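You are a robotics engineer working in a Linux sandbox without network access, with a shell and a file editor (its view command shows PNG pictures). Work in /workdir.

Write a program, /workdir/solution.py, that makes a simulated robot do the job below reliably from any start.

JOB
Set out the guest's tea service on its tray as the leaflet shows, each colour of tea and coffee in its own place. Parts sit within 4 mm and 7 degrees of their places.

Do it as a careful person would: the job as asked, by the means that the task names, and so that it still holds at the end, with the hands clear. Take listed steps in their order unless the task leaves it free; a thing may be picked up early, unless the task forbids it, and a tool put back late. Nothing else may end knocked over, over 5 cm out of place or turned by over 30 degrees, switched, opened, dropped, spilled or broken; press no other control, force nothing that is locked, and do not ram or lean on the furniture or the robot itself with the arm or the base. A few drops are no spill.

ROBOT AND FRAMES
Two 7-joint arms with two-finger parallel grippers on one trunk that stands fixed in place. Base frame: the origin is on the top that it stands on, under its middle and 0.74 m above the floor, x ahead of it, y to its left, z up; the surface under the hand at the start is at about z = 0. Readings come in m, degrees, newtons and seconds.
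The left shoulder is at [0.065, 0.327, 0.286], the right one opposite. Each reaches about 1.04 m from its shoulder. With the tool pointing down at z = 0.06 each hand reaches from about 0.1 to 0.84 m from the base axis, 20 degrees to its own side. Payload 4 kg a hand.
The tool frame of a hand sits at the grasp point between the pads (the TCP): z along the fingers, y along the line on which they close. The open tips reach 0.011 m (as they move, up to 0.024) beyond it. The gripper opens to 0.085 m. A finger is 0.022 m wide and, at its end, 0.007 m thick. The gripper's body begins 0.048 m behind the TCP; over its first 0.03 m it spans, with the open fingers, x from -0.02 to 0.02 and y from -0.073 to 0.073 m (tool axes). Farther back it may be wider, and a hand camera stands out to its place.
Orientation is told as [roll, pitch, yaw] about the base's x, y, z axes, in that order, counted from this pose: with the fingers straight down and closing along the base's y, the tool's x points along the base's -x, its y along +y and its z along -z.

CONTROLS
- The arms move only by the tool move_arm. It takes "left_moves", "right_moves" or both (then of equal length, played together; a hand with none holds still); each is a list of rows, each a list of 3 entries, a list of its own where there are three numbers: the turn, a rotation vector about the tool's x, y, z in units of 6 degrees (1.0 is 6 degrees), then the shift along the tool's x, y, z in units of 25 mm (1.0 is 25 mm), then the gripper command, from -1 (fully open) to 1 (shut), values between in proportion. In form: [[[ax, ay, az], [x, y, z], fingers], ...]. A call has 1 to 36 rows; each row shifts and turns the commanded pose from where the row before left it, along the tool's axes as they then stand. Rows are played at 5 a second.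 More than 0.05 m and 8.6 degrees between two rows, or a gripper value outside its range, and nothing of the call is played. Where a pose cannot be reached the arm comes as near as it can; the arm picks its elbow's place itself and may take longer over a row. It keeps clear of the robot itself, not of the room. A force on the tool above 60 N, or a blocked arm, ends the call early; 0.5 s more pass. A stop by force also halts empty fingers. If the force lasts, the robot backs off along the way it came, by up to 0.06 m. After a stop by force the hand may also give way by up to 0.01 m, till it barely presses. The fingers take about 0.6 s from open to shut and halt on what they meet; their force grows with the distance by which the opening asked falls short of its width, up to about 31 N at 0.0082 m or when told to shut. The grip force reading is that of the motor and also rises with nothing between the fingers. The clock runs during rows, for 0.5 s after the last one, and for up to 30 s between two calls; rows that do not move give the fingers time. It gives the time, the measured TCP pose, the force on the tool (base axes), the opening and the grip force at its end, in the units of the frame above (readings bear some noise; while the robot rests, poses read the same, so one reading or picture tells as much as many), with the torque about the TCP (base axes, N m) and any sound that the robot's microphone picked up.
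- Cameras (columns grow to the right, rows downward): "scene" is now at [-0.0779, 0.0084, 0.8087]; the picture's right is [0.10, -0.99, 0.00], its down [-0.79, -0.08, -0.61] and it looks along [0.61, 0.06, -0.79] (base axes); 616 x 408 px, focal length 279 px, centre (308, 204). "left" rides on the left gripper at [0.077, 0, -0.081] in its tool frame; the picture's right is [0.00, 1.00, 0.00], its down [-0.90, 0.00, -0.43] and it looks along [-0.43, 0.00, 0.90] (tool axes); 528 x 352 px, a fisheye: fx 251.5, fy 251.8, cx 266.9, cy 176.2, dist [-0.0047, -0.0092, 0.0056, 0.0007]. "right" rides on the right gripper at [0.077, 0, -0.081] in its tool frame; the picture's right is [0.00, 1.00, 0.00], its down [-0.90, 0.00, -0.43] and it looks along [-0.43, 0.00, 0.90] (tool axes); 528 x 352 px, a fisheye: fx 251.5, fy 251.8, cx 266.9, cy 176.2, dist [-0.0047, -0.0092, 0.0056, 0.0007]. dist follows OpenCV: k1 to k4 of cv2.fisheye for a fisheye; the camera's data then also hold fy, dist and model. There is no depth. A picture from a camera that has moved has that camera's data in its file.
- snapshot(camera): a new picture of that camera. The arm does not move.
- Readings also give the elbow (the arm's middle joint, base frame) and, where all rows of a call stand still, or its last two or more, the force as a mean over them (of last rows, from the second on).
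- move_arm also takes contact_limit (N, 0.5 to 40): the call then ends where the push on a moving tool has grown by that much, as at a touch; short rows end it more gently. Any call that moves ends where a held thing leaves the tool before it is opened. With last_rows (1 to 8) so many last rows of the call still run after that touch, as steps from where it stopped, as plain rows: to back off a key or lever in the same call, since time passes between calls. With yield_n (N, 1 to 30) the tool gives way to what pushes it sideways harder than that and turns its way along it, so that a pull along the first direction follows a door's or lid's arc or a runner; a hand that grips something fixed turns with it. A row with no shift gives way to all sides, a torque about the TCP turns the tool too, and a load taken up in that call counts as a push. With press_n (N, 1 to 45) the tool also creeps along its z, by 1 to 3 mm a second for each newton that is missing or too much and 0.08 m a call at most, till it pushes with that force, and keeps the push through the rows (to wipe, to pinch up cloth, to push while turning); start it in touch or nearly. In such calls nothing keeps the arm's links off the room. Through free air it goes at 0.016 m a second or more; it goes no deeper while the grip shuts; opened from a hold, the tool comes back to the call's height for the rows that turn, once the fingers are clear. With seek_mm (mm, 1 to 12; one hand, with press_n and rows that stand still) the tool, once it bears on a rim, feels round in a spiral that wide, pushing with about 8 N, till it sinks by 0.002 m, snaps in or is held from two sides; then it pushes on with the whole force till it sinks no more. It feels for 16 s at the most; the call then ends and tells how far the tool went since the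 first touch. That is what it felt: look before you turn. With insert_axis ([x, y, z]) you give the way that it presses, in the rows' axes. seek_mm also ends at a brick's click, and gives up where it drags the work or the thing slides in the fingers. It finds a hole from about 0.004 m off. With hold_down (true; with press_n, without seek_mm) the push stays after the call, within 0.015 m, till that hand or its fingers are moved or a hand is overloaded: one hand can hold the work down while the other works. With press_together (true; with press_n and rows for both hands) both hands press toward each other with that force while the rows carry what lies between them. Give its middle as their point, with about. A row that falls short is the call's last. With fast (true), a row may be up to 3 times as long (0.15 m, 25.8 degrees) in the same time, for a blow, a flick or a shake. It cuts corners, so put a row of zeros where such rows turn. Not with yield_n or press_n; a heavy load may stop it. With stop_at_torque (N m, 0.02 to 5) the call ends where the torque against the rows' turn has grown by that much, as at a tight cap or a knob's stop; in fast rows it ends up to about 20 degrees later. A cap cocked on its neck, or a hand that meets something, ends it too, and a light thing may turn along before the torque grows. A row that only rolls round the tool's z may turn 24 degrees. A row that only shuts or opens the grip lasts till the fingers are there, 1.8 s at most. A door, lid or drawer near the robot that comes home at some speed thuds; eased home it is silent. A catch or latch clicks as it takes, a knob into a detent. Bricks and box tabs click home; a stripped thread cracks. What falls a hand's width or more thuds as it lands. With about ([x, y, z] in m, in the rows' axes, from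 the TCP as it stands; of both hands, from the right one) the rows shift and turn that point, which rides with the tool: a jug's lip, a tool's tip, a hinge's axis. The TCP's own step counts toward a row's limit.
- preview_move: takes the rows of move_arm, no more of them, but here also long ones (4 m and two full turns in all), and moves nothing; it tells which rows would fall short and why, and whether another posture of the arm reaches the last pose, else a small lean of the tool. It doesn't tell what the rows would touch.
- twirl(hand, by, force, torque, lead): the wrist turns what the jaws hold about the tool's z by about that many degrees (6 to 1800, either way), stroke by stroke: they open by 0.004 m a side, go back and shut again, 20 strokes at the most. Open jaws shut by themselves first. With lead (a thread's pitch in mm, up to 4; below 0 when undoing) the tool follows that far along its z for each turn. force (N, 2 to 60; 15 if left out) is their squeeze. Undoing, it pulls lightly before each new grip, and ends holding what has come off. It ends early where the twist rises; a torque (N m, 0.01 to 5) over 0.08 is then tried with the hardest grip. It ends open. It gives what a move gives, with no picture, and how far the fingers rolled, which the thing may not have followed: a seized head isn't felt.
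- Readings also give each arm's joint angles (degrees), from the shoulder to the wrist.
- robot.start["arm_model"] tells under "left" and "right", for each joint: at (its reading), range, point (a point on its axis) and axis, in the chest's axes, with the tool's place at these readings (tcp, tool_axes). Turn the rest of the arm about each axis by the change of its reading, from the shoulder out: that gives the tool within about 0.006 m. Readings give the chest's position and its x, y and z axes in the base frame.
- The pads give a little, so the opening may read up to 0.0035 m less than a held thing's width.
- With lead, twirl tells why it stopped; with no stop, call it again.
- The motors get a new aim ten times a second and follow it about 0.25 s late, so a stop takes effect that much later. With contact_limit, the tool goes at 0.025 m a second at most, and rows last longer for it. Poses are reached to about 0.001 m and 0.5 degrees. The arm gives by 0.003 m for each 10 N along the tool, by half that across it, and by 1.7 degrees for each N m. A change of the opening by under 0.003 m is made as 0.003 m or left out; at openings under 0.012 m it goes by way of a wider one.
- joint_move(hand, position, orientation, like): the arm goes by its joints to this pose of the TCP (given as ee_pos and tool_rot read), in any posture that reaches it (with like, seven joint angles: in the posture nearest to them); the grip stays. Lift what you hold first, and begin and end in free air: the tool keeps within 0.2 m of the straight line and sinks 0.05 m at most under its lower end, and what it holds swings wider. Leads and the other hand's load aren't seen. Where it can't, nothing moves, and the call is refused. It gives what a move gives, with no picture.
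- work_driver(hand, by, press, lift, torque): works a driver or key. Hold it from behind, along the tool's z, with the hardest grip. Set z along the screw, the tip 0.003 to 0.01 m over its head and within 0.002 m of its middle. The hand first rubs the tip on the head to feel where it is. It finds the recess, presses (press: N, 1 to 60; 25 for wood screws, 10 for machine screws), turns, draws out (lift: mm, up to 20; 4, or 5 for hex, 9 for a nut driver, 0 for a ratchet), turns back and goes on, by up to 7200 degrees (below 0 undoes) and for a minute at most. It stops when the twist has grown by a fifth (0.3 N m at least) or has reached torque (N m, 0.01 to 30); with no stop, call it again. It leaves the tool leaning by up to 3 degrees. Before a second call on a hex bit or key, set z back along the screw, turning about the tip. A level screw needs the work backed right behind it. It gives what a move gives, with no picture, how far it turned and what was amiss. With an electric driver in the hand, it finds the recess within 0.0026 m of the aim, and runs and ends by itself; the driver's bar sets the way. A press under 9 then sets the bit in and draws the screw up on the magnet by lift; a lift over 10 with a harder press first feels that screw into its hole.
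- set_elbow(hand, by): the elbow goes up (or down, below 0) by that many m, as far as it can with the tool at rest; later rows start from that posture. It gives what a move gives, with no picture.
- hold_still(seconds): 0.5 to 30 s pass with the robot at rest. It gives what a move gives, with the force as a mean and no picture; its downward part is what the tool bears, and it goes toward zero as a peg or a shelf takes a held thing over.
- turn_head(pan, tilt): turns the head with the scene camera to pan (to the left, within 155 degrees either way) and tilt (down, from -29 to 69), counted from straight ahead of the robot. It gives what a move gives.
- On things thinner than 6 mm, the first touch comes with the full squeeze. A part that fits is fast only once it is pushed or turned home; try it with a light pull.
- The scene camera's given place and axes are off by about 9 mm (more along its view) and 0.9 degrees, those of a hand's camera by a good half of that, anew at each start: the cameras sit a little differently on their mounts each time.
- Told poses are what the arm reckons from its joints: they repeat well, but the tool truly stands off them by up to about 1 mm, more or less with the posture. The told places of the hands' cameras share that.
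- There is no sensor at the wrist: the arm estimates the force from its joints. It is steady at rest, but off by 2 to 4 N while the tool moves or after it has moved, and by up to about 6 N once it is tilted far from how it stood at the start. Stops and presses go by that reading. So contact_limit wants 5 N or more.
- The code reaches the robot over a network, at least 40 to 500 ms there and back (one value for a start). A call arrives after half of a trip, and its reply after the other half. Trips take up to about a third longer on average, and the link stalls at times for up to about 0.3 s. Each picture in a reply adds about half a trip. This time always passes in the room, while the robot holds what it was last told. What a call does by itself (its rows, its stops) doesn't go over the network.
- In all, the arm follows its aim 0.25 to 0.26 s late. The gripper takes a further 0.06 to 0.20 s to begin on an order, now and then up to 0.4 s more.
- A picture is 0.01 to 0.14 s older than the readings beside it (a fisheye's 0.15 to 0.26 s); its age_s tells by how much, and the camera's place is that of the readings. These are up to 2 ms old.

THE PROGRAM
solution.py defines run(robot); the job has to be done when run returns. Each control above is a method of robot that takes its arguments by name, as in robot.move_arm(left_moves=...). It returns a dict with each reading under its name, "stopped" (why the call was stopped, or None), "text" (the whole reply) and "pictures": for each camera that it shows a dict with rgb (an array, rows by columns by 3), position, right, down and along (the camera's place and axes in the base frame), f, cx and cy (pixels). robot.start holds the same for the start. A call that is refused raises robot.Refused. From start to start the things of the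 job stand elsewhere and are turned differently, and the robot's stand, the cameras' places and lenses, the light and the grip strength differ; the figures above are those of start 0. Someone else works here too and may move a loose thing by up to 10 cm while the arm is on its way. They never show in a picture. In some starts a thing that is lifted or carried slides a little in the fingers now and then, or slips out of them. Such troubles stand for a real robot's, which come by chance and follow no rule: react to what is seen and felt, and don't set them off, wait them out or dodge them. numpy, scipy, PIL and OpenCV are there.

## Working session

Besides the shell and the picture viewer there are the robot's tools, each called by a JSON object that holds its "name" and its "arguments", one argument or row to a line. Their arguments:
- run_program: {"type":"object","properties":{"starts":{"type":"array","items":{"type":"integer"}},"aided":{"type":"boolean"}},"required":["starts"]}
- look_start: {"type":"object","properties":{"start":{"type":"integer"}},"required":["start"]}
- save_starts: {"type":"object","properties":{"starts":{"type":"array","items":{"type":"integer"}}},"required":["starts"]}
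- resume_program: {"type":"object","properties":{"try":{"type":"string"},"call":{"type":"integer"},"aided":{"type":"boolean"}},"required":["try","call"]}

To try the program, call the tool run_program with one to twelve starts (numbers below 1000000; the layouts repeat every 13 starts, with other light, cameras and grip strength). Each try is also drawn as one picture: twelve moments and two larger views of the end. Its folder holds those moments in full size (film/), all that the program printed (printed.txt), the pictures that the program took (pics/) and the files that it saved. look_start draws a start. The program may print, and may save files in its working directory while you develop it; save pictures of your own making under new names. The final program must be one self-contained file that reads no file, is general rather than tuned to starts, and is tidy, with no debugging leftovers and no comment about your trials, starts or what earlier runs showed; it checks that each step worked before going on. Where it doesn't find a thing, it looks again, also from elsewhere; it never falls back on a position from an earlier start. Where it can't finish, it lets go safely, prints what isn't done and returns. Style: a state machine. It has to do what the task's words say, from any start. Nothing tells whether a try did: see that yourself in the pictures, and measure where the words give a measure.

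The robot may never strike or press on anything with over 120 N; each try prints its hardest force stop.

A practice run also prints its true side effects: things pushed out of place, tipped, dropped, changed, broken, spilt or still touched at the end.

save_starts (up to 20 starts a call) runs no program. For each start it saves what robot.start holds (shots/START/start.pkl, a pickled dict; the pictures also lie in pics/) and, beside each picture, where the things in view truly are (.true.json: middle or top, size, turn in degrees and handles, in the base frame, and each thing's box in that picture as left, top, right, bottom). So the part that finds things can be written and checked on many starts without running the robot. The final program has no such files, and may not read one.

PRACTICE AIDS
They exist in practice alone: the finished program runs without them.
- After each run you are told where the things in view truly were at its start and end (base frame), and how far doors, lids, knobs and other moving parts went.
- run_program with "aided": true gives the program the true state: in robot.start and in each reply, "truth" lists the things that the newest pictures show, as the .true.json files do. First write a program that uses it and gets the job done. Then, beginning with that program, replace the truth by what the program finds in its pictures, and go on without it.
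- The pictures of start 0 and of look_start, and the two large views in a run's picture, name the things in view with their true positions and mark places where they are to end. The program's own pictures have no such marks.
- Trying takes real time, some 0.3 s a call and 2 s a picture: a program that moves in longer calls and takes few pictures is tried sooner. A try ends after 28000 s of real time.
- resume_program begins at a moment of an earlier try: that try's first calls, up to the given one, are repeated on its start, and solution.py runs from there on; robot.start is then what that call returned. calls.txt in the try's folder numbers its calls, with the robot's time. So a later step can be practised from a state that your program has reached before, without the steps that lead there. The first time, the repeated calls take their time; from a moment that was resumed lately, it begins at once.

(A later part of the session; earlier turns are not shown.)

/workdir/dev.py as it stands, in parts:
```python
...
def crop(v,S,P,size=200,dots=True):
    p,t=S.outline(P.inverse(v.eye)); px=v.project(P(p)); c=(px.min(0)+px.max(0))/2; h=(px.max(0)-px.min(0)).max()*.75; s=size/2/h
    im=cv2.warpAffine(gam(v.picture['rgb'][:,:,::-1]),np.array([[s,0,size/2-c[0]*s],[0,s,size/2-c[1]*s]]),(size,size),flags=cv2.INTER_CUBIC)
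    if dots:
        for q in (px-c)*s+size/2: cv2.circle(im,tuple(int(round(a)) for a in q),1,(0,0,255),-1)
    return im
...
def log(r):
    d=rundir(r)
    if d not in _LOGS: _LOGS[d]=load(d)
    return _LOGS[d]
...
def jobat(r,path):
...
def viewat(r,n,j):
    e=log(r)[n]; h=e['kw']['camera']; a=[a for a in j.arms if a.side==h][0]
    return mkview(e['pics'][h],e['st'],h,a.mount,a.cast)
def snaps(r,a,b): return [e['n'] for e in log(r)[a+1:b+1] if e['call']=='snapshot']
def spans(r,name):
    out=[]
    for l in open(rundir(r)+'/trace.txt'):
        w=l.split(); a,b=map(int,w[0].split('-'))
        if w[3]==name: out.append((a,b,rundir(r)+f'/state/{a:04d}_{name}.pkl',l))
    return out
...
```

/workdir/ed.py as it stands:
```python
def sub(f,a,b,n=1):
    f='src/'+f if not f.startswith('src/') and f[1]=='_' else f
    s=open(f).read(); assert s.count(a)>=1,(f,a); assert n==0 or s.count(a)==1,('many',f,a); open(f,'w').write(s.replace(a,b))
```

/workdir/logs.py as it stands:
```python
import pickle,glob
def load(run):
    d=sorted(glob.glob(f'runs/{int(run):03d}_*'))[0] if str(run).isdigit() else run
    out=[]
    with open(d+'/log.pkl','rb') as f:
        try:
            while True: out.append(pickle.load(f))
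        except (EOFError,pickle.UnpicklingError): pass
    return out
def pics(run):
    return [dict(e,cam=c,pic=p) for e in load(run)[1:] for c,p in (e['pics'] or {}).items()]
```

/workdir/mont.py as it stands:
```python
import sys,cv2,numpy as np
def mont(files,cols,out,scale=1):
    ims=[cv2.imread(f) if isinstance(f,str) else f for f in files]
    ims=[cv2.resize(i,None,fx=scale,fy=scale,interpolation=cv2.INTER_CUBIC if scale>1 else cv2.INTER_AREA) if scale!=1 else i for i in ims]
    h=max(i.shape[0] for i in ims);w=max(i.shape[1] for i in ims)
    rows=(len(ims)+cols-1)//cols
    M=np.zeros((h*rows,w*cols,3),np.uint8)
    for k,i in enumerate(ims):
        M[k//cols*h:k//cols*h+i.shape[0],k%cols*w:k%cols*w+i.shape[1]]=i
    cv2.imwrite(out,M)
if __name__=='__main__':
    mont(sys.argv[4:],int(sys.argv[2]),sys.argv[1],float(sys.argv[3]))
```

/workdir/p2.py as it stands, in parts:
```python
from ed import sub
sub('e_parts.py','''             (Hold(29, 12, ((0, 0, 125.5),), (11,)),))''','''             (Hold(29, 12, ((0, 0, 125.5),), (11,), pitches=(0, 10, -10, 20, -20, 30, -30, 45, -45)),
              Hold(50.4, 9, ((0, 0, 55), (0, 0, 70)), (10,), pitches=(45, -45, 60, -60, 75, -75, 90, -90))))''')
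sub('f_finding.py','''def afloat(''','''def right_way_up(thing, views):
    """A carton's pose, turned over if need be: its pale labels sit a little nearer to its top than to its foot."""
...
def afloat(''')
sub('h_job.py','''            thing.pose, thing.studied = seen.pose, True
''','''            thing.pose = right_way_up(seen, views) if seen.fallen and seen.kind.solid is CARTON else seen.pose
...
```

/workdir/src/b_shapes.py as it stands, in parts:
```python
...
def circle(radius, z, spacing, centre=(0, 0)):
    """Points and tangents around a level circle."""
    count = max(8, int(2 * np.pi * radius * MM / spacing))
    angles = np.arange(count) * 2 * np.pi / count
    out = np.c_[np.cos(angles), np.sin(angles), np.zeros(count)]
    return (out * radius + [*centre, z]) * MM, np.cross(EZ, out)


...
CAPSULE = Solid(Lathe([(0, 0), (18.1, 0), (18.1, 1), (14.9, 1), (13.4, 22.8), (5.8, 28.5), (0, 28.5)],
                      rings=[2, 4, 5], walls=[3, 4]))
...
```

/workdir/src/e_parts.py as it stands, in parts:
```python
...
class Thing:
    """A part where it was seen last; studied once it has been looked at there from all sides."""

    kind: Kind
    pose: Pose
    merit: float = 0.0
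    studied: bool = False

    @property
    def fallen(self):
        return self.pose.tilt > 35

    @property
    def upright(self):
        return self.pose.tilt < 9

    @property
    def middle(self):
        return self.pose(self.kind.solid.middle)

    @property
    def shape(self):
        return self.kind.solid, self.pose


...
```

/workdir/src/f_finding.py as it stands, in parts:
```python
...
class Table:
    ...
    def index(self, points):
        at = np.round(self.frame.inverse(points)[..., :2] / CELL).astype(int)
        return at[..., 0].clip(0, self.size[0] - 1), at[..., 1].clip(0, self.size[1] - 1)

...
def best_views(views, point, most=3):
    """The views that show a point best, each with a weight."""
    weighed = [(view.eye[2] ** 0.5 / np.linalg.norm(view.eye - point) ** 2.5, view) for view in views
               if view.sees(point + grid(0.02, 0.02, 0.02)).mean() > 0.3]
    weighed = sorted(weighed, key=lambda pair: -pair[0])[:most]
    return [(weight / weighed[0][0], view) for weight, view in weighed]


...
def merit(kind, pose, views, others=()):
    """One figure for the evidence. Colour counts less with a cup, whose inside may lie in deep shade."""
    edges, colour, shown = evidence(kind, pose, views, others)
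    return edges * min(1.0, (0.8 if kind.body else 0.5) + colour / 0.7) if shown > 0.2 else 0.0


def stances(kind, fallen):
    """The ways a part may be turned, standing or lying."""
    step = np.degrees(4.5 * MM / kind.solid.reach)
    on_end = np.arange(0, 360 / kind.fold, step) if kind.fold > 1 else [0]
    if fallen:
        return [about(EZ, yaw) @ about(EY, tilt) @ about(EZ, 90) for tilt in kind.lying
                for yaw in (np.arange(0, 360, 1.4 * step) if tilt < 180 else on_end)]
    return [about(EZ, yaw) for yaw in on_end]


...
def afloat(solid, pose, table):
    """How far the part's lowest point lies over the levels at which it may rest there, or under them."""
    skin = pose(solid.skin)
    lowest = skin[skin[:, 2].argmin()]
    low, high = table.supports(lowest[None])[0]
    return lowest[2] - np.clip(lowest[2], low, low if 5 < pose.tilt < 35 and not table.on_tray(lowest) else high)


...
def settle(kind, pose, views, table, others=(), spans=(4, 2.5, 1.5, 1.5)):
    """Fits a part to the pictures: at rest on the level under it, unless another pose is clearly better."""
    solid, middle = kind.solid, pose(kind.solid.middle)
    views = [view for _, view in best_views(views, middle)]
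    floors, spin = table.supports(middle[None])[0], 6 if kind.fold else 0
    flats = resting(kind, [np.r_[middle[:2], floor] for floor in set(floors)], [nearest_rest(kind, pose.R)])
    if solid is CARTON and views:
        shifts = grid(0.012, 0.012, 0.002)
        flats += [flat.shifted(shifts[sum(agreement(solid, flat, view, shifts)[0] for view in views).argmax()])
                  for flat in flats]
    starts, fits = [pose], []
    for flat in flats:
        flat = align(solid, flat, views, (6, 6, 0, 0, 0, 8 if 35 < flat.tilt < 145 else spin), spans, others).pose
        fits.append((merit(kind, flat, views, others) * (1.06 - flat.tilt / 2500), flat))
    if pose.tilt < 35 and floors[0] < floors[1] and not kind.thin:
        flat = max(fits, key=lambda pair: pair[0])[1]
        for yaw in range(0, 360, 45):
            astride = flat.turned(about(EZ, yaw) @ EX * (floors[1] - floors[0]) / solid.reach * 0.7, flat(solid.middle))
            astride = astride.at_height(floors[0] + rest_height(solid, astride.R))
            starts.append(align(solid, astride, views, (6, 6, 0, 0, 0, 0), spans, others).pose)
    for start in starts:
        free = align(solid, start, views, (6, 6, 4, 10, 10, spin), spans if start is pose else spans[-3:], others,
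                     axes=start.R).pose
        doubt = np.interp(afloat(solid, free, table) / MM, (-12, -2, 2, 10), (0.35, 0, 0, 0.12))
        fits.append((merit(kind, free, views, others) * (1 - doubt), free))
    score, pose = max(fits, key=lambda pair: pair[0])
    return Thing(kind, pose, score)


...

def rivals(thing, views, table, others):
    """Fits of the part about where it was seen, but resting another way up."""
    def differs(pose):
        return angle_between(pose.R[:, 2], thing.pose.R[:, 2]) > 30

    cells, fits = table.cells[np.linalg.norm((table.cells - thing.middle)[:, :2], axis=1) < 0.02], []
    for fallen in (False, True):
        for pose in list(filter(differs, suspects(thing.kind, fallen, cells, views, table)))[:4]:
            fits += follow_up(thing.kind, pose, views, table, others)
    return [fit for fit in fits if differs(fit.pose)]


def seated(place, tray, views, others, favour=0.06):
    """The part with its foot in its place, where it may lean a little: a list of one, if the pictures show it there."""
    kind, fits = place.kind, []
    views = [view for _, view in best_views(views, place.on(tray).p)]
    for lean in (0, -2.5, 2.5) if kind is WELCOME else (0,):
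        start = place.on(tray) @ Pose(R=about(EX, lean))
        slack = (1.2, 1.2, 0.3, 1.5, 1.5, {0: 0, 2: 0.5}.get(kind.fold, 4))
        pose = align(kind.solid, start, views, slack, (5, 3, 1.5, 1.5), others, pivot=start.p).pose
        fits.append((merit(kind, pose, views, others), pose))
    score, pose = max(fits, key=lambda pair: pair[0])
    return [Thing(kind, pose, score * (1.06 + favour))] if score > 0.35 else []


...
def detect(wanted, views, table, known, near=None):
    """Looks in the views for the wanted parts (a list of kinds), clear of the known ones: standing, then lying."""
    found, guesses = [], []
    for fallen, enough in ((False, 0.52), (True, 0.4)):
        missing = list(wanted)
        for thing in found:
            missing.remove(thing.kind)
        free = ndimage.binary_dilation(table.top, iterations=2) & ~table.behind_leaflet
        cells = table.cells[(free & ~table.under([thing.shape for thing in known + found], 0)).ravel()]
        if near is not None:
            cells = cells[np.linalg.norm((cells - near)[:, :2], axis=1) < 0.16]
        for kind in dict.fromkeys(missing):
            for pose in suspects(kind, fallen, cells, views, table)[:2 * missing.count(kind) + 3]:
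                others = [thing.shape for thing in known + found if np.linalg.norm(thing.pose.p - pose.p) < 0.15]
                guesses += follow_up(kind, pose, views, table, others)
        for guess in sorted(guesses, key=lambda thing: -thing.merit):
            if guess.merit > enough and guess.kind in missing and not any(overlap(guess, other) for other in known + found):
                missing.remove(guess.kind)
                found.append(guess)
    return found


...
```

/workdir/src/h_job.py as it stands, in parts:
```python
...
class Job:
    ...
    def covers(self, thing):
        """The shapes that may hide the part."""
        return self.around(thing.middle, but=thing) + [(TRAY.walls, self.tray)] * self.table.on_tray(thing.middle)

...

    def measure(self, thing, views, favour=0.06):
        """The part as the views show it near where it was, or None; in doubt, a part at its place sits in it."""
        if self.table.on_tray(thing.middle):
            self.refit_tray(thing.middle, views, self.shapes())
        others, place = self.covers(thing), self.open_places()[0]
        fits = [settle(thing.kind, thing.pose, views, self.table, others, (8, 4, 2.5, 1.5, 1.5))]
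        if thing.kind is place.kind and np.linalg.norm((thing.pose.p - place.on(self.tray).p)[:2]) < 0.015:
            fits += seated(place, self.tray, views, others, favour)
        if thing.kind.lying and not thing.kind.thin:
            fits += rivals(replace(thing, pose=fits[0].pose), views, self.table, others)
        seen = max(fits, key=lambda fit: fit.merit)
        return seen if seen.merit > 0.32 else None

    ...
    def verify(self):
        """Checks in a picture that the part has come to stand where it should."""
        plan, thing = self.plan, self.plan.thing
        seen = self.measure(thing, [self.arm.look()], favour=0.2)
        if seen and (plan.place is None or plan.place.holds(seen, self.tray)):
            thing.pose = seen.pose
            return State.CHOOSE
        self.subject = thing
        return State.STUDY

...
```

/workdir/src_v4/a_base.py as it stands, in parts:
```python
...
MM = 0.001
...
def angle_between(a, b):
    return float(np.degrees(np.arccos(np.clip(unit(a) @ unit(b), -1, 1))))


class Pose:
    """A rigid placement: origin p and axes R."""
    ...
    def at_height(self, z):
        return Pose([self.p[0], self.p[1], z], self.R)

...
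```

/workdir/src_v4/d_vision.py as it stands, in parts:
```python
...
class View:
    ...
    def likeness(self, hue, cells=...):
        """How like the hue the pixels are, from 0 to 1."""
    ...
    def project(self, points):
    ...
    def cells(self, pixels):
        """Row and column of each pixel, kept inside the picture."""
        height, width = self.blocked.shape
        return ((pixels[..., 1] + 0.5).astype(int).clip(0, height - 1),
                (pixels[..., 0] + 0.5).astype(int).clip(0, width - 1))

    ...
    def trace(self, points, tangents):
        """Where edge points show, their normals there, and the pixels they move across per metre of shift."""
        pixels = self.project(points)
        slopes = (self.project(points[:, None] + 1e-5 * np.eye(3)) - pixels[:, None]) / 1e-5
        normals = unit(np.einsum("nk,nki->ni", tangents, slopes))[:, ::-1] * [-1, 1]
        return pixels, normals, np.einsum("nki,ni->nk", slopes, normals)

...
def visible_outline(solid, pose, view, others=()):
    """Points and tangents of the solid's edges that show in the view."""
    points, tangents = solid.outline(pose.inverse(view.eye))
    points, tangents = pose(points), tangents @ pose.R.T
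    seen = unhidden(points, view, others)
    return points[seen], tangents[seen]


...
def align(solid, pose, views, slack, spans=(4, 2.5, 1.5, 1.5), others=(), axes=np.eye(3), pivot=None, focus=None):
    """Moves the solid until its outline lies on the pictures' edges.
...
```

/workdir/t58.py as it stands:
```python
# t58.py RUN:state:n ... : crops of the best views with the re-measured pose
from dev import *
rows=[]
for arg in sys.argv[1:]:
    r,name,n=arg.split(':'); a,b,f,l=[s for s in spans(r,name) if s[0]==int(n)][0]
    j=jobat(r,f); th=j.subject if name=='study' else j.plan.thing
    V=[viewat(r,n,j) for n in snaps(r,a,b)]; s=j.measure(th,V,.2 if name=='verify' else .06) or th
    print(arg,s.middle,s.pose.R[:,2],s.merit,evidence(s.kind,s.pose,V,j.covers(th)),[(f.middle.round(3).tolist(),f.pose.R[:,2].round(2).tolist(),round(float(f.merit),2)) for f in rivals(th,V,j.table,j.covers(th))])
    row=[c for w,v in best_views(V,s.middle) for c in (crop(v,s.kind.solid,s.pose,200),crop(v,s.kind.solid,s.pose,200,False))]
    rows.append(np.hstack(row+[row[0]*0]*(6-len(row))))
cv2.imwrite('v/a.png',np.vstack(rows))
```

View /workdir/v/a.png

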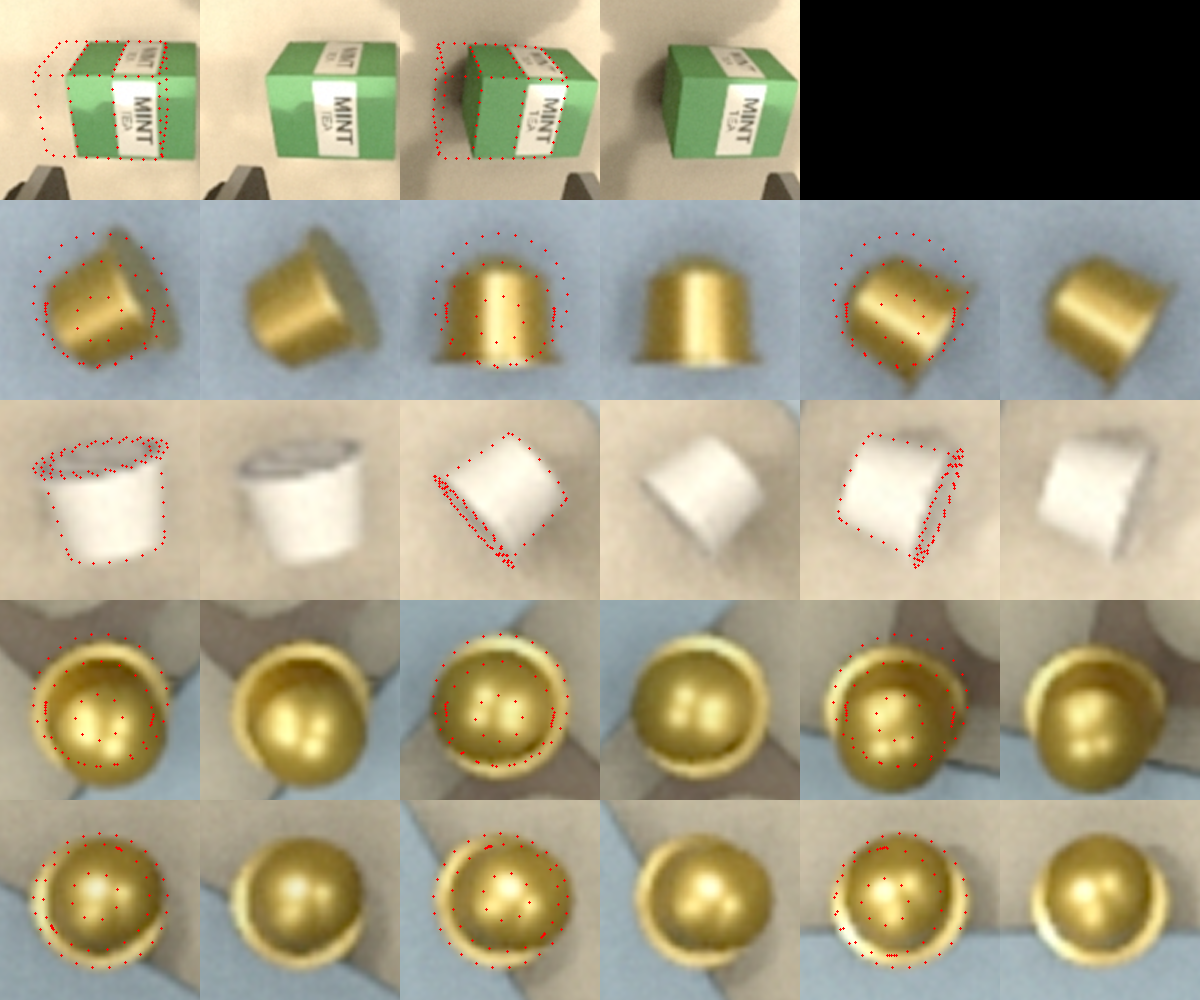

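```bash
cd /workdir && cat > p3.py <<'E'
from ed import sub
sub('f_finding.py','''def stances(kind, fallen):''','''def contrast(thing, views):
    """How much more the pictures have the part's colour just inside its silhouette than just outside."""
    ways, total, weights = circle(1, 0, 0.15 * MM)[1][:, :2], 0.0, 0.01
    for weight, view in best_views(views, thing.middle):
        pixels = view.project(thing.pose(thing.kind.solid.skin))
        rim = pixels[(pixels @ ways.T).argmax(axis=0)]
        inside, outside = (view.likeness(thing.kind.hue, view.cells(rim + side * ways)) for side in (-2.5, 2.5))
        seen = weight * ~view.blocked[view.cells(rim)]
        total, weights = total + (seen * (inside - outside)).sum(), weights + seen.sum()
    return total / weights


def likeliest(fits, views):
    return max(fits, key=lambda thing: thing.merit + 0.5 * contrast(thing, views))


def stances(kind, fallen):''')
sub('h_job.py','''        seen = max(fits, key=lambda fit: fit.merit)
''','''        seen = likeliest(fits, views)
''')
sub('h_job.py','''rivals(replace(thing, pose=fits[0].pose), views''','''rivals(thing, views''')
sub('f_finding.py','''        fits.append((merit(kind, flat, views, others) * (1.06 - flat.tilt / 2500), flat))
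''','''        fits.append(Thing(kind, flat, merit(kind, flat, views, others) * (1.06 - flat.tilt / 2500)))
''')
sub('f_finding.py','''        flat = max(fits, key=lambda pair: pair[0])[1]
''','''        flat = likeliest(fits, views).pose
''')
sub('f_finding.py','''        fits.append((merit(kind, free, views, others) * (1 - doubt), free))
    score, pose = max(fits, key=lambda pair: pair[0])
    return Thing(kind, pose, score)
''','''        fits.append(Thing(kind, free, merit(kind, free, views, others) * (1 - doubt)))
    return likeliest(fits, views)
''')
E
python3 p3.py; sed -i 's/round(float(f.merit),2))/round(float(f.merit),2),round(float(contrast(f,V)),2))/; s/s.merit,evidence(s.kind,s.pose,V,j.covers(th))/round(s.merit,2),round(contrast(s,V),2)/' t58.py; python3 t58.py 025_start58:approach:123 025_start56:study:606 025_start54:study:408 025_start63:study:370 025_start60:study:377; time python3 t50.py '025*'
```

```text
025_start58:approach:123 [0.2618 0.7924 0.019 ] [ 0.9956 -0.0938 -0.    ] 0.87 0.34 [([0.248, 0.794, 0.019], [-1.0, 0.1, 0.0], 0.53, -0.05), ([0.245, 0.794, 0.02], [1.0, -0.07, 0.01], 0.46, -0.02), ([0.245, 0.794, 0.02], [1.0, -0.08, 0.02], 0.46, -0.02), ([0.262, 0.792, 0.019], [1.0, -0.09, -0.0], 0.87, 0.34)]
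025_start56:study:606 [0.6602 0.5755 0.0232] [-0.  0.  1.] 0.58 0.36 [([0.66, 0.574, 0.024], [-0.77, 0.6, -0.21], 0.51, 0.37), ([0.66, 0.574, 0.023], [-0.78, 0.6, -0.19], 0.52, 0.37), ([0.66, 0.574, 0.024], [-0.77, 0.61, -0.21], 0.52, 0.37)]
025_start54:study:408 [0.3545 0.672  0.0157] [-0.9815  0.0155  0.1908] 0.51 0.73 [([0.354, 0.673, 0.013], [-0.0, -0.0, 1.0], 0.43, 0.68), ([0.353, 0.673, 0.013], [0.0, -0.0, 1.0], 0.41, 0.67), ([0.355, 0.671, 0.016], [-0.98, 0.05, 0.19], 0.48, 0.71), ([0.355, 0.672, 0.016], [-0.98, 0.02, 0.19], 0.51, 0.73), ([0.354, 0.67, 0.016], [0.25, -0.95, 0.19], 0.28, 0.46), ([0.352, 0.672, 0.016], [0.41, -0.89, 0.19], 0.26, 0.49)]
025_start63:study:370 [0.6539 0.1447 0.0262] [0.001  0.2246 0.9745] 0.73 0.92 [([0.652, 0.145, 0.015], [-0.76, 0.62, -0.21], 0.35, 0.67), ([0.651, 0.141, 0.015], [-0.78, -0.59, -0.21], 0.29, 0.64), ([0.651, 0.141, 0.015], [-0.93, -0.31, -0.21], 0.33, 0.72), ([0.647, 0.142, 0.024], [0.17, -0.96, -0.21], 0.33, 0.3)]
025_start60:study:377 [0.7233 0.7105 0.0217] [0.1532 0.1297 0.9796] 0.73 0.94 [([0.719, 0.706, 0.011], [-0.75, -0.55, -0.37], 0.49, 0.83), ([0.722, 0.706, 0.015], [-0.9, -0.37, -0.21], 0.42, 0.64), ([0.719, 0.708, 0.015], [-0.93, -0.19, -0.31], 0.48, 0.69), ([0.722, 0.699, 0.015], [0.94, 0.29, -0.21], 0.28, 0.17)]
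025_start52 30 0.7s
  approach 185 camomile tea was 0 now [0.548 0.29  0.033] tilt 180 m 0.84 ([0.548, 0.291, 0.034], 0)
  verify 173 mint tea was 0 now [0.436 0.189 0.032] tilt 0 m 0.80 ([0.435, 0.2, 0.048], 110)
  verify 364 camomile tea was 0 now [0.334 0.407 0.016] tilt 178 m 0.50 ([0.331, 0.412, 0.019], 90)
  study 174 mint tea was 0 now [0.436 0.189 0.035] tilt 178 m 0.65 ([0.435, 0.2, 0.048], 110)
025_start53 6 0.6s
025_start54 15 0.6s
  verify 294 breakfast tea was 0 now [0.438 0.392 0.044] tilt 174 m 0.66 ([0.434, 0.396, 0.048], 72)
  study 408 milk pot was 169 now [0.355 0.672 0.016] tilt 79 m 0.51 None
025_start56 51 0.5s
  approach 405 gold capsule was 0 now [0.63  0.734 0.016] tilt 17 m 0.51 ([0.632, 0.736, 0.019], 19)
  verify 168 breakfast tea was 0 now [0.439 0.385 0.04 ] tilt 174 m 0.53 ([0.435, 0.396, 0.048], 73)
  study 606 gold capsule was 15 now [0.66  0.575 0.023] tilt 0 m 0.58 ([0.659, 0.575, 0.024], 102)
025_start57 27 0.8s
025_start58 22 0.7s
025_start60 59 0.7s
  study 377 gold capsule was 19 now [0.723 0.711 0.022] tilt 12 m 0.73 ([0.726, 0.709, 0.019], 20)
025_start63 46 0.6s

real	1m47.606s
user	3m28.525s
sys	0m1.541s
```

```bash
cd /workdir && cat > t59.py <<'E'
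from dev import *
rows=[]
for arg in sys.argv[1:]:
    r,name,n=arg.split(':'); a,b,f,l=[s for s in spans(r,name) if s[0]==int(n)][0]
    j=jobat(r,f); th=j.subject if name=='study' else j.plan.thing
    V=[viewat(r,n,j) for n in snaps(r,a,b)]; s=max(rivals(th,V,j.table,j.covers(th))+[j.measure(th,V)],key=lambda t:t.merit*(t.fallen+.01))
    row=[]
    for w,v in best_views(V,s.middle):
        row.append(crop(v,s.kind.solid,s.pose,200))
        v.picture=dict(rgb=np.uint8(np.dstack([v.likeness(s.kind.hue)*255]*3))); row.append(crop(v,s.kind.solid,s.pose,200))
    rows.append(np.hstack(row+[row[0]*0]*(6-len(row))))
cv2.imwrite('v/a.png',np.vstack(rows))
E
python3 t59.py 025_start56:study:606 025_start54:study:408 025_start52:approach:185
```

```text
(no output)
```

View /workdir/v/a.png

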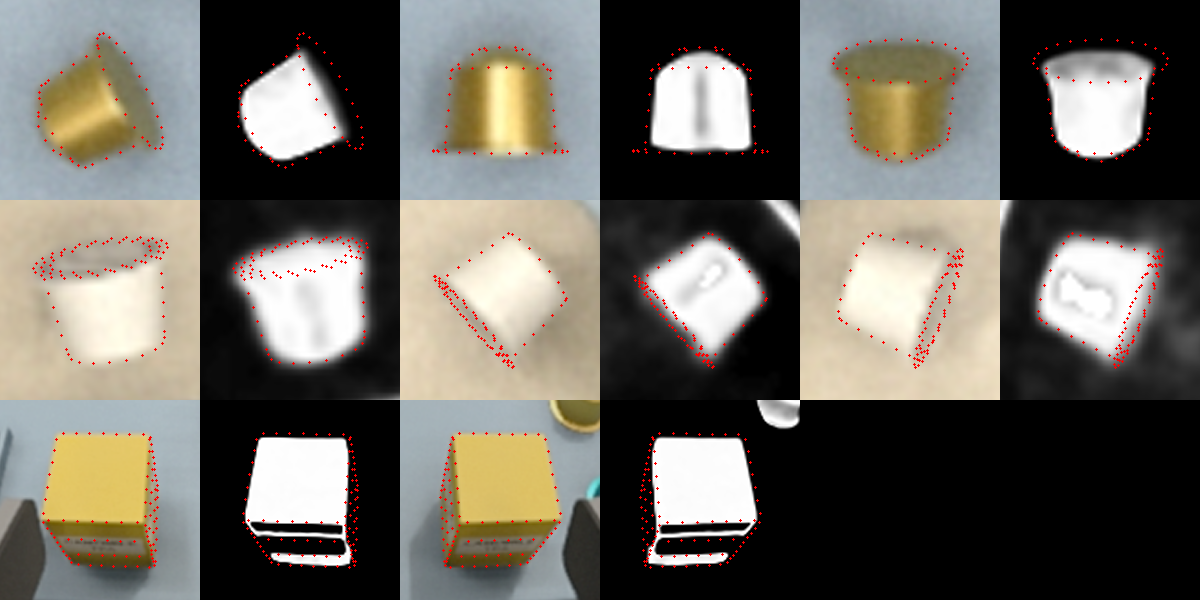

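```bash
cd /workdir && cat > t60.py <<'E'
from dev import *
def crisp(th,V,others):
    t=w0=0
    for w,v in best_views(V,th.middle):
        p,tg=visible_outline(th.kind.solid,th.pose,v,others); px,nm,_=v.trace(p,tg)
        g=(px[:,None]+nm[:,None]*np.array([-1.2,1.2])[:,None]).astype(np.float32); T=cv2.remap(v.tones,g[...,0],g[...,1],cv2.INTER_LINEAR)
        s=np.linalg.norm(T[:,0]-T[:,1],axis=1)/v.usual_light
        t+=w*np.minimum(s,.3).sum(); w0+=w*len(s)
    return t/w0
def sup(th,V,o): return align(th.kind.solid,th.pose,[v for w,v in best_views(V,th.middle)],(0,)*6,(1.5,),o).support
for arg in sys.argv[1:]:
    r,name,n=arg.split(':'); a,b,f,l=[s for s in spans(r,name) if s[0]==int(n)][0]
    j=jobat(r,f); th=j.subject if name=='study' else j.plan.thing; o=j.covers(th)
    V=[viewat(r,n,j) for n in snaps(r,a,b)]; print(arg)
    F=[settle(th.kind,th.pose,V,j.table,o,(8,4,2.5,1.5,1.5))]+rivals(th,V,j.table,o)
    if th.kind.solid is CAPSULE and th.pose.tilt<35: F.append(Thing(th.kind,align(CAPSULE,F[0].pose.at_height(0)@Pose(R=F[0].pose.R.T),V,(6,6,0,0,0,0)).pose))
    for s in F: print('  ',s.middle.round(3),round(s.pose.tilt),'m %.2f con %.2f crisp %.3f sup %.2f'%(merit(s.kind,s.pose,V,o),contrast(s,V),crisp(s,V,o),sup(s,V,o)))
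E
python3 t60.py 025_start56:study:606 025_start54:study:408 025_start52:approach:185 025_start63:study:370
```

```text
025_start56:study:606
   [0.66  0.575 0.023] 0 m 0.54 con 0.36 crisp 0.216 sup 0.48
   [0.66  0.574 0.024] 102 m 0.58 con 0.37 crisp 0.262 sup 0.72
   [0.66  0.574 0.023] 101 m 0.60 con 0.37 crisp 0.263 sup 0.71
   [0.66  0.574 0.024] 102 m 0.58 con 0.37 crisp 0.262 sup 0.72
   [0.659 0.576 0.014] 0 m 0.48 con 0.33 crisp 0.212 sup 0.41
025_start54:study:408
   [0.355 0.672 0.013] 180 m 0.47 con 0.78 crisp 0.172 sup 0.57
   [0.354 0.673 0.013] 0 m 0.41 con 0.68 crisp 0.150 sup 0.42
   [0.353 0.673 0.013] 0 m 0.39 con 0.67 crisp 0.146 sup 0.41
   [0.355 0.671 0.016] 79 m 0.47 con 0.71 crisp 0.164 sup 0.64
   [0.355 0.672 0.016] 79 m 0.48 con 0.73 crisp 0.163 sup 0.63
   [0.354 0.67  0.016] 79 m 0.27 con 0.46 crisp 0.123 sup 0.37
   [0.352 0.672 0.016] 79 m 0.26 con 0.49 crisp 0.140 sup 0.33
025_start52:approach:185
   [0.548 0.29  0.034] 0 m 0.85 con 0.38 crisp 0.270 sup 0.86
   [0.548 0.29  0.033] 180 m 0.83 con 0.47 crisp 0.256 sup 0.71
   [0.548 0.29  0.033] 180 m 0.83 con 0.44 crisp 0.256 sup 0.71
   [0.548 0.29  0.033] 180 m 0.83 con 0.48 crisp 0.256 sup 0.70
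   [0.548 0.29  0.033] 180 m 0.84 con 0.51 crisp 0.255 sup 0.71
025_start63:study:370
   [0.654 0.145 0.026] 13 m 0.76 con 0.92 crisp 0.276 sup 0.80
   [0.652 0.145 0.015] 102 m 0.30 con 0.67 crisp 0.230 sup 0.39
   [0.651 0.141 0.015] 102 m 0.29 con 0.64 crisp 0.211 sup 0.40
   [0.651 0.141 0.015] 102 m 0.33 con 0.72 crisp 0.219 sup 0.43
   [0.647 0.142 0.024] 102 m 0.30 con 0.30 crisp 0.198 sup 0.26
   [0.654 0.141 0.014] 0 m 0.65 con 0.65 crisp 0.219 sup 0.46
```

```bash
cd /workdir && cat > p3.py <<'E'
from ed import sub
s=open('src/f_finding.py').read()
a=s.index('def contrast('); b=s.index('def stances(')
open('src/f_finding.py','w').write(s[:a]+'''def judged(kind, fit, views, others, favour):
    """The part at a fitted pose, its figures scaled by how likely such a pose is."""
    score = merit(kind, fit.pose, views, others)
    return Thing(kind, fit.pose, favour * score, favour * (score + fit.support))


def likeliest(things):
    return max(things, key=lambda thing: thing.rank)


'''+s[b:])
sub('h_job.py','likeliest(fits, views)','likeliest(fits)')
sub('f_finding.py','''        flat = align(solid, flat, views, (6, 6, 0, 0, 0, 8 if 35 < flat.tilt < 145 else spin), spans, others).pose
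        fits.append(Thing(kind, flat, merit(kind, flat, views, others) * (1.06 - flat.tilt / 2500)))
''','''        fit = align(solid, flat, views, (6, 6, 0, 0, 0, 8 if 35 < flat.tilt < 145 else spin), spans, others)
        fits.append(judged(kind, fit, views, others, 1.06 - flat.tilt / 2500))
''')
sub('f_finding.py','likeliest(fits, views).pose','likeliest(fits).pose')
sub('f_finding.py','''        free = align(solid, start, views, (6, 6, 4, 10, 10, spin), spans if start is pose else spans[-3:], others,
                     axes=start.R).pose
        doubt = np.interp(afloat(solid, free, table) / MM, (-12, -2, 2, 10), (0.35, 0, 0, 0.12))
        fits.append(Thing(kind, free, merit(kind, free, views, others) * (1 - doubt)))
    return likeliest(fits, views)
''','''        fit = align(solid, start, views, (6, 6, 4, 10, 10, spin), spans if start is pose else spans[-3:], others, start.R)
        favour = np.interp(afloat(solid, fit.pose, table) / MM, (-12, -2, 2, 10), (0.65, 1, 1, 0.88))
        fits.append(judged(kind, fit, views, others, favour))
    return likeliest(fits)
''')
sub('f_finding.py','''        pose = align(kind.solid, start, views, slack, (5, 3, 1.5, 1.5), others, pivot=start.p).pose
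        fits.append((merit(kind, pose, views, others), pose))
    score, pose = max(fits, key=lambda pair: pair[0])
    return [Thing(kind, pose, score * (1.06 + favour))] if score > 0.35 else []
''','''        fit = align(kind.solid, start, views, slack, (5, 3, 1.5, 1.5), others, pivot=start.p)
        fits.append(judged(kind, fit, views, others, favour))
    return [likeliest(fits)] if likeliest(fits).merit > 0.35 * favour else []
''')
sub('f_finding.py','others, favour=0.06):','others, favour=1.12):')
sub('h_job.py','views, favour=0.06):','views, favour=1.12):')
sub('h_job.py','favour=0.2)','favour=1.26)')
sub('f_finding.py','key=lambda thing: -thing.merit):','key=lambda thing: -thing.rank):')
sub('e_parts.py','''    """A part where it was seen last; studied once it has been looked at there from all sides."""
''','''    """A part where it was seen last; studied once it has been looked at there from all sides.

    merit tells whether the pictures show such a part there at all, rank which of two fits is the truer."""
''')
sub('e_parts.py','''    merit: float = 0.0
''','''    merit: float = 0.0
    rank: float = 0.0
''')
E
python3 p3.py; sed -i 's/\.2 if name==.verify. else \.06/1.26 if name=="verify" else 1.12/' t50.py t58.py; sed -i 's/,round(float(contrast(f,V)),2))/,round(float(f.rank),2))/; s/round(contrast(s,V),2)/round(s.rank,2)/' t58.py; time python3 t50.py '025*' '024*' '023*'
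```

```text
025_start52 30 1.3s
  verify 173 mint tea was 0 now [0.436 0.189 0.032] tilt 0 m 0.80 ([0.435, 0.2, 0.048], 110)
  verify 364 camomile tea was 0 now [0.334 0.407 0.025] tilt 0 m 0.49 ([0.331, 0.412, 0.019], 90)
  study 174 mint tea was 0 now [0.436 0.189 0.035] tilt 178 m 0.65 ([0.435, 0.2, 0.048], 110)
025_start53 6 1.3s
025_start54 15 1.1s
  verify 294 breakfast tea was 0 now [0.436 0.4   0.033] tilt 1 m 0.71 ([0.434, 0.396, 0.048], 72)
  study 408 milk pot was 169 now [0.355 0.672 0.016] tilt 79 m 0.51 None
  study 418 milk pot was 170 now [0.354 0.672 0.016] tilt 79 m 0.49 None
  study 428 milk pot was 167 now [0.355 0.673 0.016] tilt 79 m 0.48 None
025_start56 51 0.6s
  verify 168 breakfast tea was 0 now [0.435 0.398 0.033] tilt 1 m 0.71 ([0.435, 0.396, 0.048], 73)
025_start57 27 0.9s
025_start58 22 0.8s
025_start60 59 0.9s
025_start63 46 0.8s
024_start52 34 1.1s
024_start53 0 0.0s
024_start54 37 0.9s
024_start56 16 1.2s
  approach 190 breakfast tea was 6 now [0.427 0.343 0.037] tilt 173 m 0.41 None
  verify 214 breakfast tea was 0 now [0.427 0.344 0.038] tilt 175 m 0.47 None
  study 179 breakfast tea was 0 now [0.426 0.341 0.038] tilt 176 m 0.74 None
  study 215 breakfast tea was 0 now [0.426 0.341 0.039] tilt 176 m 0.74 None
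  study 268 breakfast tea was 0 now [0.425 0.341 0.038] tilt 176 m 0.74 None
024_start57 32 0.7s
024_start58 37 0.7s
024_start59 32 0.7s
024_start60 38 0.9s
024_start61 37 0.9s
024_start62 38 1.2s
024_start63 32 1.0s
023_start39 32 0.8s
023_start40 41 1.1s
023_start41 33 0.8s
023_start44 34 0.8s
023_start45 0 0.0s
023_start47 32 0.8s
023_start48 37 0.8s
023_start49 41 1.2s
023_start50 34 1.1s
023_start51 36 0.8s

real	8m25.959s
user	16m9.142s
sys	0m3.204s
```

```bash
cd /workdir && python3 - <<'E'
from ed import sub
sub('f_finding.py','''    score = merit(kind, fit.pose, views, others)
''','''    score, favour = merit(kind, fit.pose, views, others), favour * (1 - fit.pose.tilt / 2500)
''')
sub('f_finding.py','1.06 - flat.tilt / 2500','1.06')
sub('f_finding.py','''its figures scaled by how likely such a pose is."""''','''its figures scaled by how likely such a pose is: the more upright the likelier."""''')
E
python3 t2.py; for s in 60 63; do echo == $s; cat runs/025_start$s/printed.txt | cut -c1-200 | uniq -c | head -14; grep -B4 -A3 TROUBLE runs/025_start$s/trace.txt | grep -B4 -A3 -E 'reach|refused' | cut -c1-150; done
```

```text
_start1 5.1+46.3s missing [] mats [[0.219, 0.315], [0.222, 0.318]]
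    teal capsule [0.723 0.723 0.02 ] tilt 19 yaw 2 m 0.64
    cup [0.723 0.209 0.03 ] tilt 0 yaw 77 m 0.61 | err 2.2 tilt 0 yaw 77.0
    berry tea [0.468 0.769 0.035] tilt 3 yaw 2 m 0.63 | err 0.9 tilt 0 yaw -88.0
    cup [ 0.678 -0.08   0.026] tilt 86 yaw -30 m 0.55 | err 1.1 tilt 86 yaw -30.0
start13 4.2+22.4s missing [] mats [[0.318, 0.221], [0.318, 0.216]]
    saucer [ 0.575 -0.291  0.021] tilt 0 yaw 0 m 0.69 | err 2.1 tilt 0 yaw 93.0
start15 3.0+24.6s missing [] mats [[0.216, 0.315], [0.216, 0.315]]
    welcome card [0.59  0.08  0.054] tilt 1 yaw 90 m 0.64 | err 2.9 tilt 0 yaw 90.0
    cup [0.706 0.16  0.03 ] tilt 0 yaw -81 m 0.58 | err 1.6 tilt 0 yaw -83.0
    saucer [ 0.448 -0.035  0.021] tilt 2 yaw -0 m 0.63 | err 2.1 tilt 0 yaw 90.0
    gold capsule [0.711 0.736 0.017] tilt 19 yaw 1 m 0.58 | err 2.4 tilt 19 yaw -109.0
start17 3.2+24.3s missing [] mats [[0.219, 0.315], [0.216, 0.315]]
    camomile tea [0.548 0.541 0.036] tilt 1 yaw 1 m 0.77 | err 2.0 tilt 0 yaw 90.0
    gold capsule [0.631 0.736 0.019] tilt 19 yaw -1 m 0.63 | err 0.9 tilt 19 yaw -176.0
start18 2.9+26.6s missing [] mats [[0.318, 0.219], [0.318, 0.219]]
    saucer [ 0.447 -0.035  0.021] tilt 1 yaw -0 m 0.71 | err 1.9 tilt 0 yaw 90.0
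    cup [0.676 0.063 0.039] tilt 0 yaw 90 m 0.68 | err 1.8 tilt 0 yaw 90.0
    water bottle [0.425 0.087 0.077] tilt 0 yaw -0 m 0.56 | err 1.8 tilt 0 yaw 90.0
    water bottle [0.515 0.098 0.077] tilt 0 yaw -0 m 0.50 | err 1.8 tilt 0 yaw 137.0
start19 4.0+18.0s missing [] mats [[0.315, 0.219], [0.315, 0.216]]
    saucer [0.448 0.115 0.021] tilt 1 yaw -0 m 0.68 | err 2.0 tilt 0 yaw 90.0
    teal capsule [0.723 0.876 0.02 ] tilt 14 yaw -0 m 0.68
    water bottle [0.54  0.238 0.077] tilt 0 yaw -0 m 0.59 | err 2.3 tilt 0 yaw -151.0
    cup [0.727 0.101 0.031] tilt 4 yaw 133 m 0.57 | err 3.4 tilt 0 yaw 133.0
start21 3.2+18.1s missing [] mats [[0.219, 0.316], [0.318, 0.219]]
    gold capsule [0.726 0.709 0.021] tilt 20 yaw -2 m 0.66 | err 1.9 tilt 20 yaw -142.0
    cup [0.705 0.176 0.04 ] tilt 1 yaw 77 m 0.62 | err 3.0 tilt 0 yaw 77.0
start22 2.8+17.7s missing [] mats [[0.216, 0.315], [0.219, 0.318]]
    gold capsule [0.721 0.787 0.021] tilt 22 yaw -0 m 0.66 | err 1.2 tilt 22 yaw -140.0
start23 2.8+32.2s missing [] mats [[0.216, 0.315], [0.222, 0.318]]
    saucer [0.574 0.115 0.021] tilt 1 yaw 0 m 0.70 | err 1.9 tilt 0 yaw 90.0
    cup [0.699 0.225 0.039] tilt 0 yaw -143 m 0.62 | err 1.9 tilt 0 yaw -143.0
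    cup [0.726 0.016 0.022] tilt 86 yaw -149 m 0.43 | err 0.9 tilt 86 yaw -148.0
start24 4.6+23.1s missing [] mats [[0.319, 0.22], [0.315, 0.216]]
    water bottle [ 0.421 -0.281  0.078] tilt 1 yaw -0 m 0.67 | err 3.1 tilt 0 yaw 93.0
    upper divider [0.479 0.223 0.03 ] tilt 2 yaw 90 m 0.76 | err 1.4 tilt 0 yaw 90.0
    breakfast tea [0.563 0.245 0.034] tilt 2 yaw 1 m 0.71 | err 0.9 tilt 0 yaw -88.0
    cup [ 0.721 -0.091  0.031] tilt 1 yaw 88 m 0.62 | err 2.8 tilt 0 yaw 89.0
    water bottle [ 0.643 -0.297  0.076] tilt 0 yaw -0 m 0.57 | err 1.8 tilt 0 yaw 177.0
    cup [ 0.726 -0.373  0.03 ] tilt 1 yaw -165 m 0.61 | err 2.1 tilt 0 yaw -165.0
    welcome card [ 0.584 -0.274  0.052] tilt 0 yaw 93 m 0.56 | err 3.9 tilt 0 yaw 93.0
start25 4.1+21.8s missing [] mats [[0.216, 0.315], [0.219, 0.318]]
    camomile tea [0.548 0.57  0.036] tilt 1 yaw 87 m 0.82 | err 2.2 tilt 0 yaw -93.0
    gold capsule [0.72  0.658 0.021] tilt 21 yaw 0 m 0.67 | err 2.1 tilt 22 yaw 83.0

lower divider  [0.75 0.75 0.78] false []
upper divider  [0.76 0.77 0.81] false []
breakfast tea  [0.71 0.74 0.78] false []
mint tea       [0.68 0.7  0.74] false []
camomile tea   [0.77 0.8  0.82] false []
berry tea      [0.63 0.69 0.76] false []
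milk pot       [0.63 0.69 0.77] false []
teal capsule   [0.64 0.73 0.76] false []
gold capsule   [0.58 0.66 0.76] false []
welcome card   [0.56 0.62 0.68] false []
water bottle   [0.5  0.57 0.64] false []
saucer         [0.63 0.69 0.72] false []
cup            [0.43 0.57 0.63] false []
== 60
      1 practice: [(3, 'mint tea', 'drop'), (6, 'milk pot', 'drop'), (11, 'gold capsule', 'lay'), (12, 'water bottle', 'lay'), (16, 'saucer', 'lay'), (18, 'cup', 'drop')]
      1 108 dropped mint tea [0.436 0.635 0.077]
      1 carry: let go for practice
      1 193 dropped milk pot [0.469 0.727 0.076]
      1 carry: let go for practice
      1 433 laid gold capsule [0.659 0.785 0.024] axis [-0.96 -0.16 -0.21]
      1 carry: the right hand fell short: out of reach
      1 650 laid water bottle [0.516 0.208 0.075] axis [0. 0. 1.]
      1 carry: move_arm was refused: row 1 steps farther than a row can; nothing moved
      1 825 dropped cup [0.624 0.335 0.093]
      1 carry: let go for practice
      1 real s 1980 cpu 216 calls 898 clock 1873.3
622-622 t1243 cpu0 choose -> CHOOSE 
622-622 t1243 cpu1 choose -> APPROACH water bottle right cost 9.0 at [0.516 0.208 0.075] tilt 0 lean 45,45 STAGE
622-631 t1262 cpu0 approach -> GRASP 
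631-634 t1267 cpu0 grasp -> CARRY 
634-637 t1277 cpu0 carry -> TROUBLE the right hand fell short: out of reach 
637-637 t1277 cpu0 recover -> CARRY 
637-639 t1286 cpu0 carry -> AIM 
639-640 t1286 cpu1 aim -> CARRY 
--
743-743 t1505 cpu0 choose -> CHOOSE 
743-743 t1505 cpu1 choose -> APPROACH saucer left cost 1.2 at [0.578 0.086 0.019] tilt 0 lean 0,0 
743-751 t1518 cpu0 approach -> GRASP 
751-756 t1526 cpu0 grasp -> CARRY 
756-758 t1530 cpu0 carry -> TROUBLE move_arm was refused: row 1 steps farther than a row can; nothing moved 
758-760 t1534 cpu0 recover -> CHOOSE 
760-760 t1534 cpu0 choose -> SEARCH 
760-767 t1557 cpu1 search -> CHOOSE []
== 63
      1 practice: [(3, 'mint tea', 'drop'), (7, 'milk pot', 'lay'), (11, 'gold capsule', 'drop'), (12, 'water bottle', 'lay'), (15, 'saucer', 'drop'), (17, 'cup', 'drop')]
      1 112 dropped mint tea [0.442 0.147 0.077]
      1 carry: let go for practice
      1 225 laid milk pot [0.54  0.321 0.025] axis [ 0.01 -0.98  0.19]
      1 361 dropped gold capsule [0.63  0.103 0.036]
      1 carry: let go for practice
      1 seat: the left hand fell short: out of reach
      1 496 laid water bottle [ 0.421 -0.281  0.075] axis [0. 0. 1.]
      1 582 dropped saucer [ 0.57  -0.189  0.034]
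      1 carry: let go for practice
      1 657 dropped cup [ 0.7   -0.106  0.044]
      1 carry: let go for practice
      1 real s 1777 cpu 207 calls 720 clock 1546.1
473-477 t1041 cpu0 seat -> AIM 
477-478 t1041 cpu1 aim -> SEAT 
478-482 t1052 cpu0 seat -> AIM 
482-483 t1052 cpu1 aim -> SEAT 
483-487 t1063 cpu0 seat -> TROUBLE the left hand fell short: out of reach 
487-487 t1063 cpu0 recover -> CARRY 
487-489 t1071 cpu0 carry -> AIM 
489-490 t1071 cpu1 aim -> SEAT 
```

```bash
cd /workdir && python3 - <<'E'
from ed import sub
sub('f_finding.py','''        favour = np.interp(afloat(solid, fit.pose, table) / MM, (-12, -2, 2, 10), (0.65, 1, 1, 0.88))
        fits.append(judged(kind, fit, views, others, favour))
''','''        gap = afloat(solid, fit.pose, table) / MM
        if abs(gap) > 3.5 or angle_between(fit.pose.R[:, 2], flats[0].R[:, 2]) > 4:
            fits.append(judged(kind, fit, views, others, np.interp(gap, (-12, -2, 2, 10), (0.65, 1, 1, 0.88))))
''')
E
python3 calls.py runs/025_start60 752 761 | cut -c1-330; python3 - <<'E'
from dev import *
L=log('025_start60')
print(np.array([np.r_[a,b] for a,b,c in L[758]['kw']['left_moves']])[:4])
E
python3 calls.py runs/025_start60 634 638 | cut -c1-400;  python3 calls.py runs/025_start63 483 488 | cut -c1-400
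```

```text
752 move_ l 11 {'contact_limit': 6.0} 1520.4 [0.5869, 0.1193, 0.045] [-0.1, 0.1, 164.8] o 0.0481 0.1 F [1.0, -0.2, -2.1]   
753 snap left grasp:saucer
754 move_ l 10 {'contact_limit': 5.0} 1523.4 [0.5874, 0.1189, 0.039] [0.0, 0.1, 164.8] o 0.0481 0.6 F [0.6, -0.2, 0.6]   
755 move_ l 2  1524.5 [0.587, 0.1192, 0.0396] [-0.1, 0.0, 164.8] o 0.0481 0.1 F [0.6, -0.3, -1.6]   
756 move_ l 3  1526.2 [0.5878, 0.1191, 0.0411] [0.2, 0.2, 165.0] o 0.0333 26.1 F [2.1, -1.7, 0.2]   
757 move_ l 3  1527.5 [0.5873, 0.1189, 0.0524] [0.0, 0.2, 164.9] o 0.0333 26.3 F [-0.4, -0.2, -4.9]   
758 move_ l 28  1530.2 [0.5851, 0.1788, 0.0841] [0.3, 0.1, 172.6] o 0.0244 0.1 F [0.3, -1.4, -3.0]  stopped in row 10 (left hand): the held thing left the tool; the commanded pose is now the measured one stopped in row 10 (left hand): the held thing left the tool; the commanded pose is now the measured one
759 move_ l 3  1532.1 [0.5846, 0.1789, 0.084] [0.2, 0.0, 172.5] o 0.0484 0.1 F [-0.3, -2.2, -1.9]   
760 move_ l 7  1534.2 [0.5847, 0.1794, 0.1542] [0.2, 0.0, 172.5] o 0.0484 0.0 F [0.8, -1.6, -2.7]   
761 move_ l 3  1535.5 [0.5847, 0.1792, 0.2006] [0.2, 0.1, 172.5] o 0.0484 0.1 F [-0.6, -1.7, -5.7]   
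[[ 0.      0.      0.      0.      0.     -0.2133]
 [ 0.      0.      0.      0.      0.     -0.4267]
 [ 0.      0.      0.      0.      0.     -0.4267]
 [ 0.      0.      0.      0.      0.     -0.2133]]
634 move_ r 3  1266.8 [0.5166, 0.2005, 0.0714] [-0.2, -45.0, 90.1] o 0.0484 22.4 F [0.9, -0.8, 2.5]   
635 move_ r 3  1268.2 [0.5159, 0.2001, 0.0828] [-0.2, -44.9, 90.2] o 0.0484 23.2 F [1.6, -0.9, -1.4]   
636 move_ r 33  1275.7 [0.2808, 0.1478, 0.2788] [-8.0, 33.8, 121.0] o 0.0484 22.5 F [-1.9, 1.5, -2.9]   
637 move_ r 23  1276.6 [0.2736, 0.1467, 0.2779] [-6.6, 36.2, 122.5] o 0.0484 22.1 F [0.6, 0.5, -3.1]   right hand out of reach, approached as far as the arm can: row 1 (row 1: the arm would meet the other arm; short by 0.006 m and 2.0 degrees)
638 move_ r 4  1278.2 [0.2734, 0.1462, 0.2895] [-6.6, 36.2, 122.6] o 0.0484 22.6 F [0.1, -0.7, -3.0]   
483 snap left aim:water bottle
484 move_ l 2  1054.1 [0.3005, -0.4206, 0.057] [-0.1, -29.7, -30.2] o 0.048 29.7 F [0.5, 2.1, -3.6]   
485 move_ l 23 {'contact_limit': 6.0} 1059.3 [0.3004, -0.4205, 0.0551] [-0.1, -29.7, -30.2] o 0.048 29.9 F [0.7, 1.7, -3.9]   
486 move_ l 7  1061.3 [0.3006, -0.4206, 0.0801] [-0.1, -29.7, -30.2] o 0.048 30.1 F [0.4, 1.9, -3.9]   
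487 move_ l 6  1062.7 [0.2998, -0.4205, 0.0612] [0.2, -30.2, -30.3] o 0.048 30.1 F [1.1, 1.3, -3.7]   left hand out of reach, approached as far as the arm can: row 4 (row 4: the arm would meet the other arm; short by 0.004 m and 0.0 degrees)
488 move_ l 4  1064.2 [0.3005, -0.4201, 0.0732] [0.2, -30.1, -30.3] o 0.048 29.9 F [0.7, 1.0, -3.0]   
```

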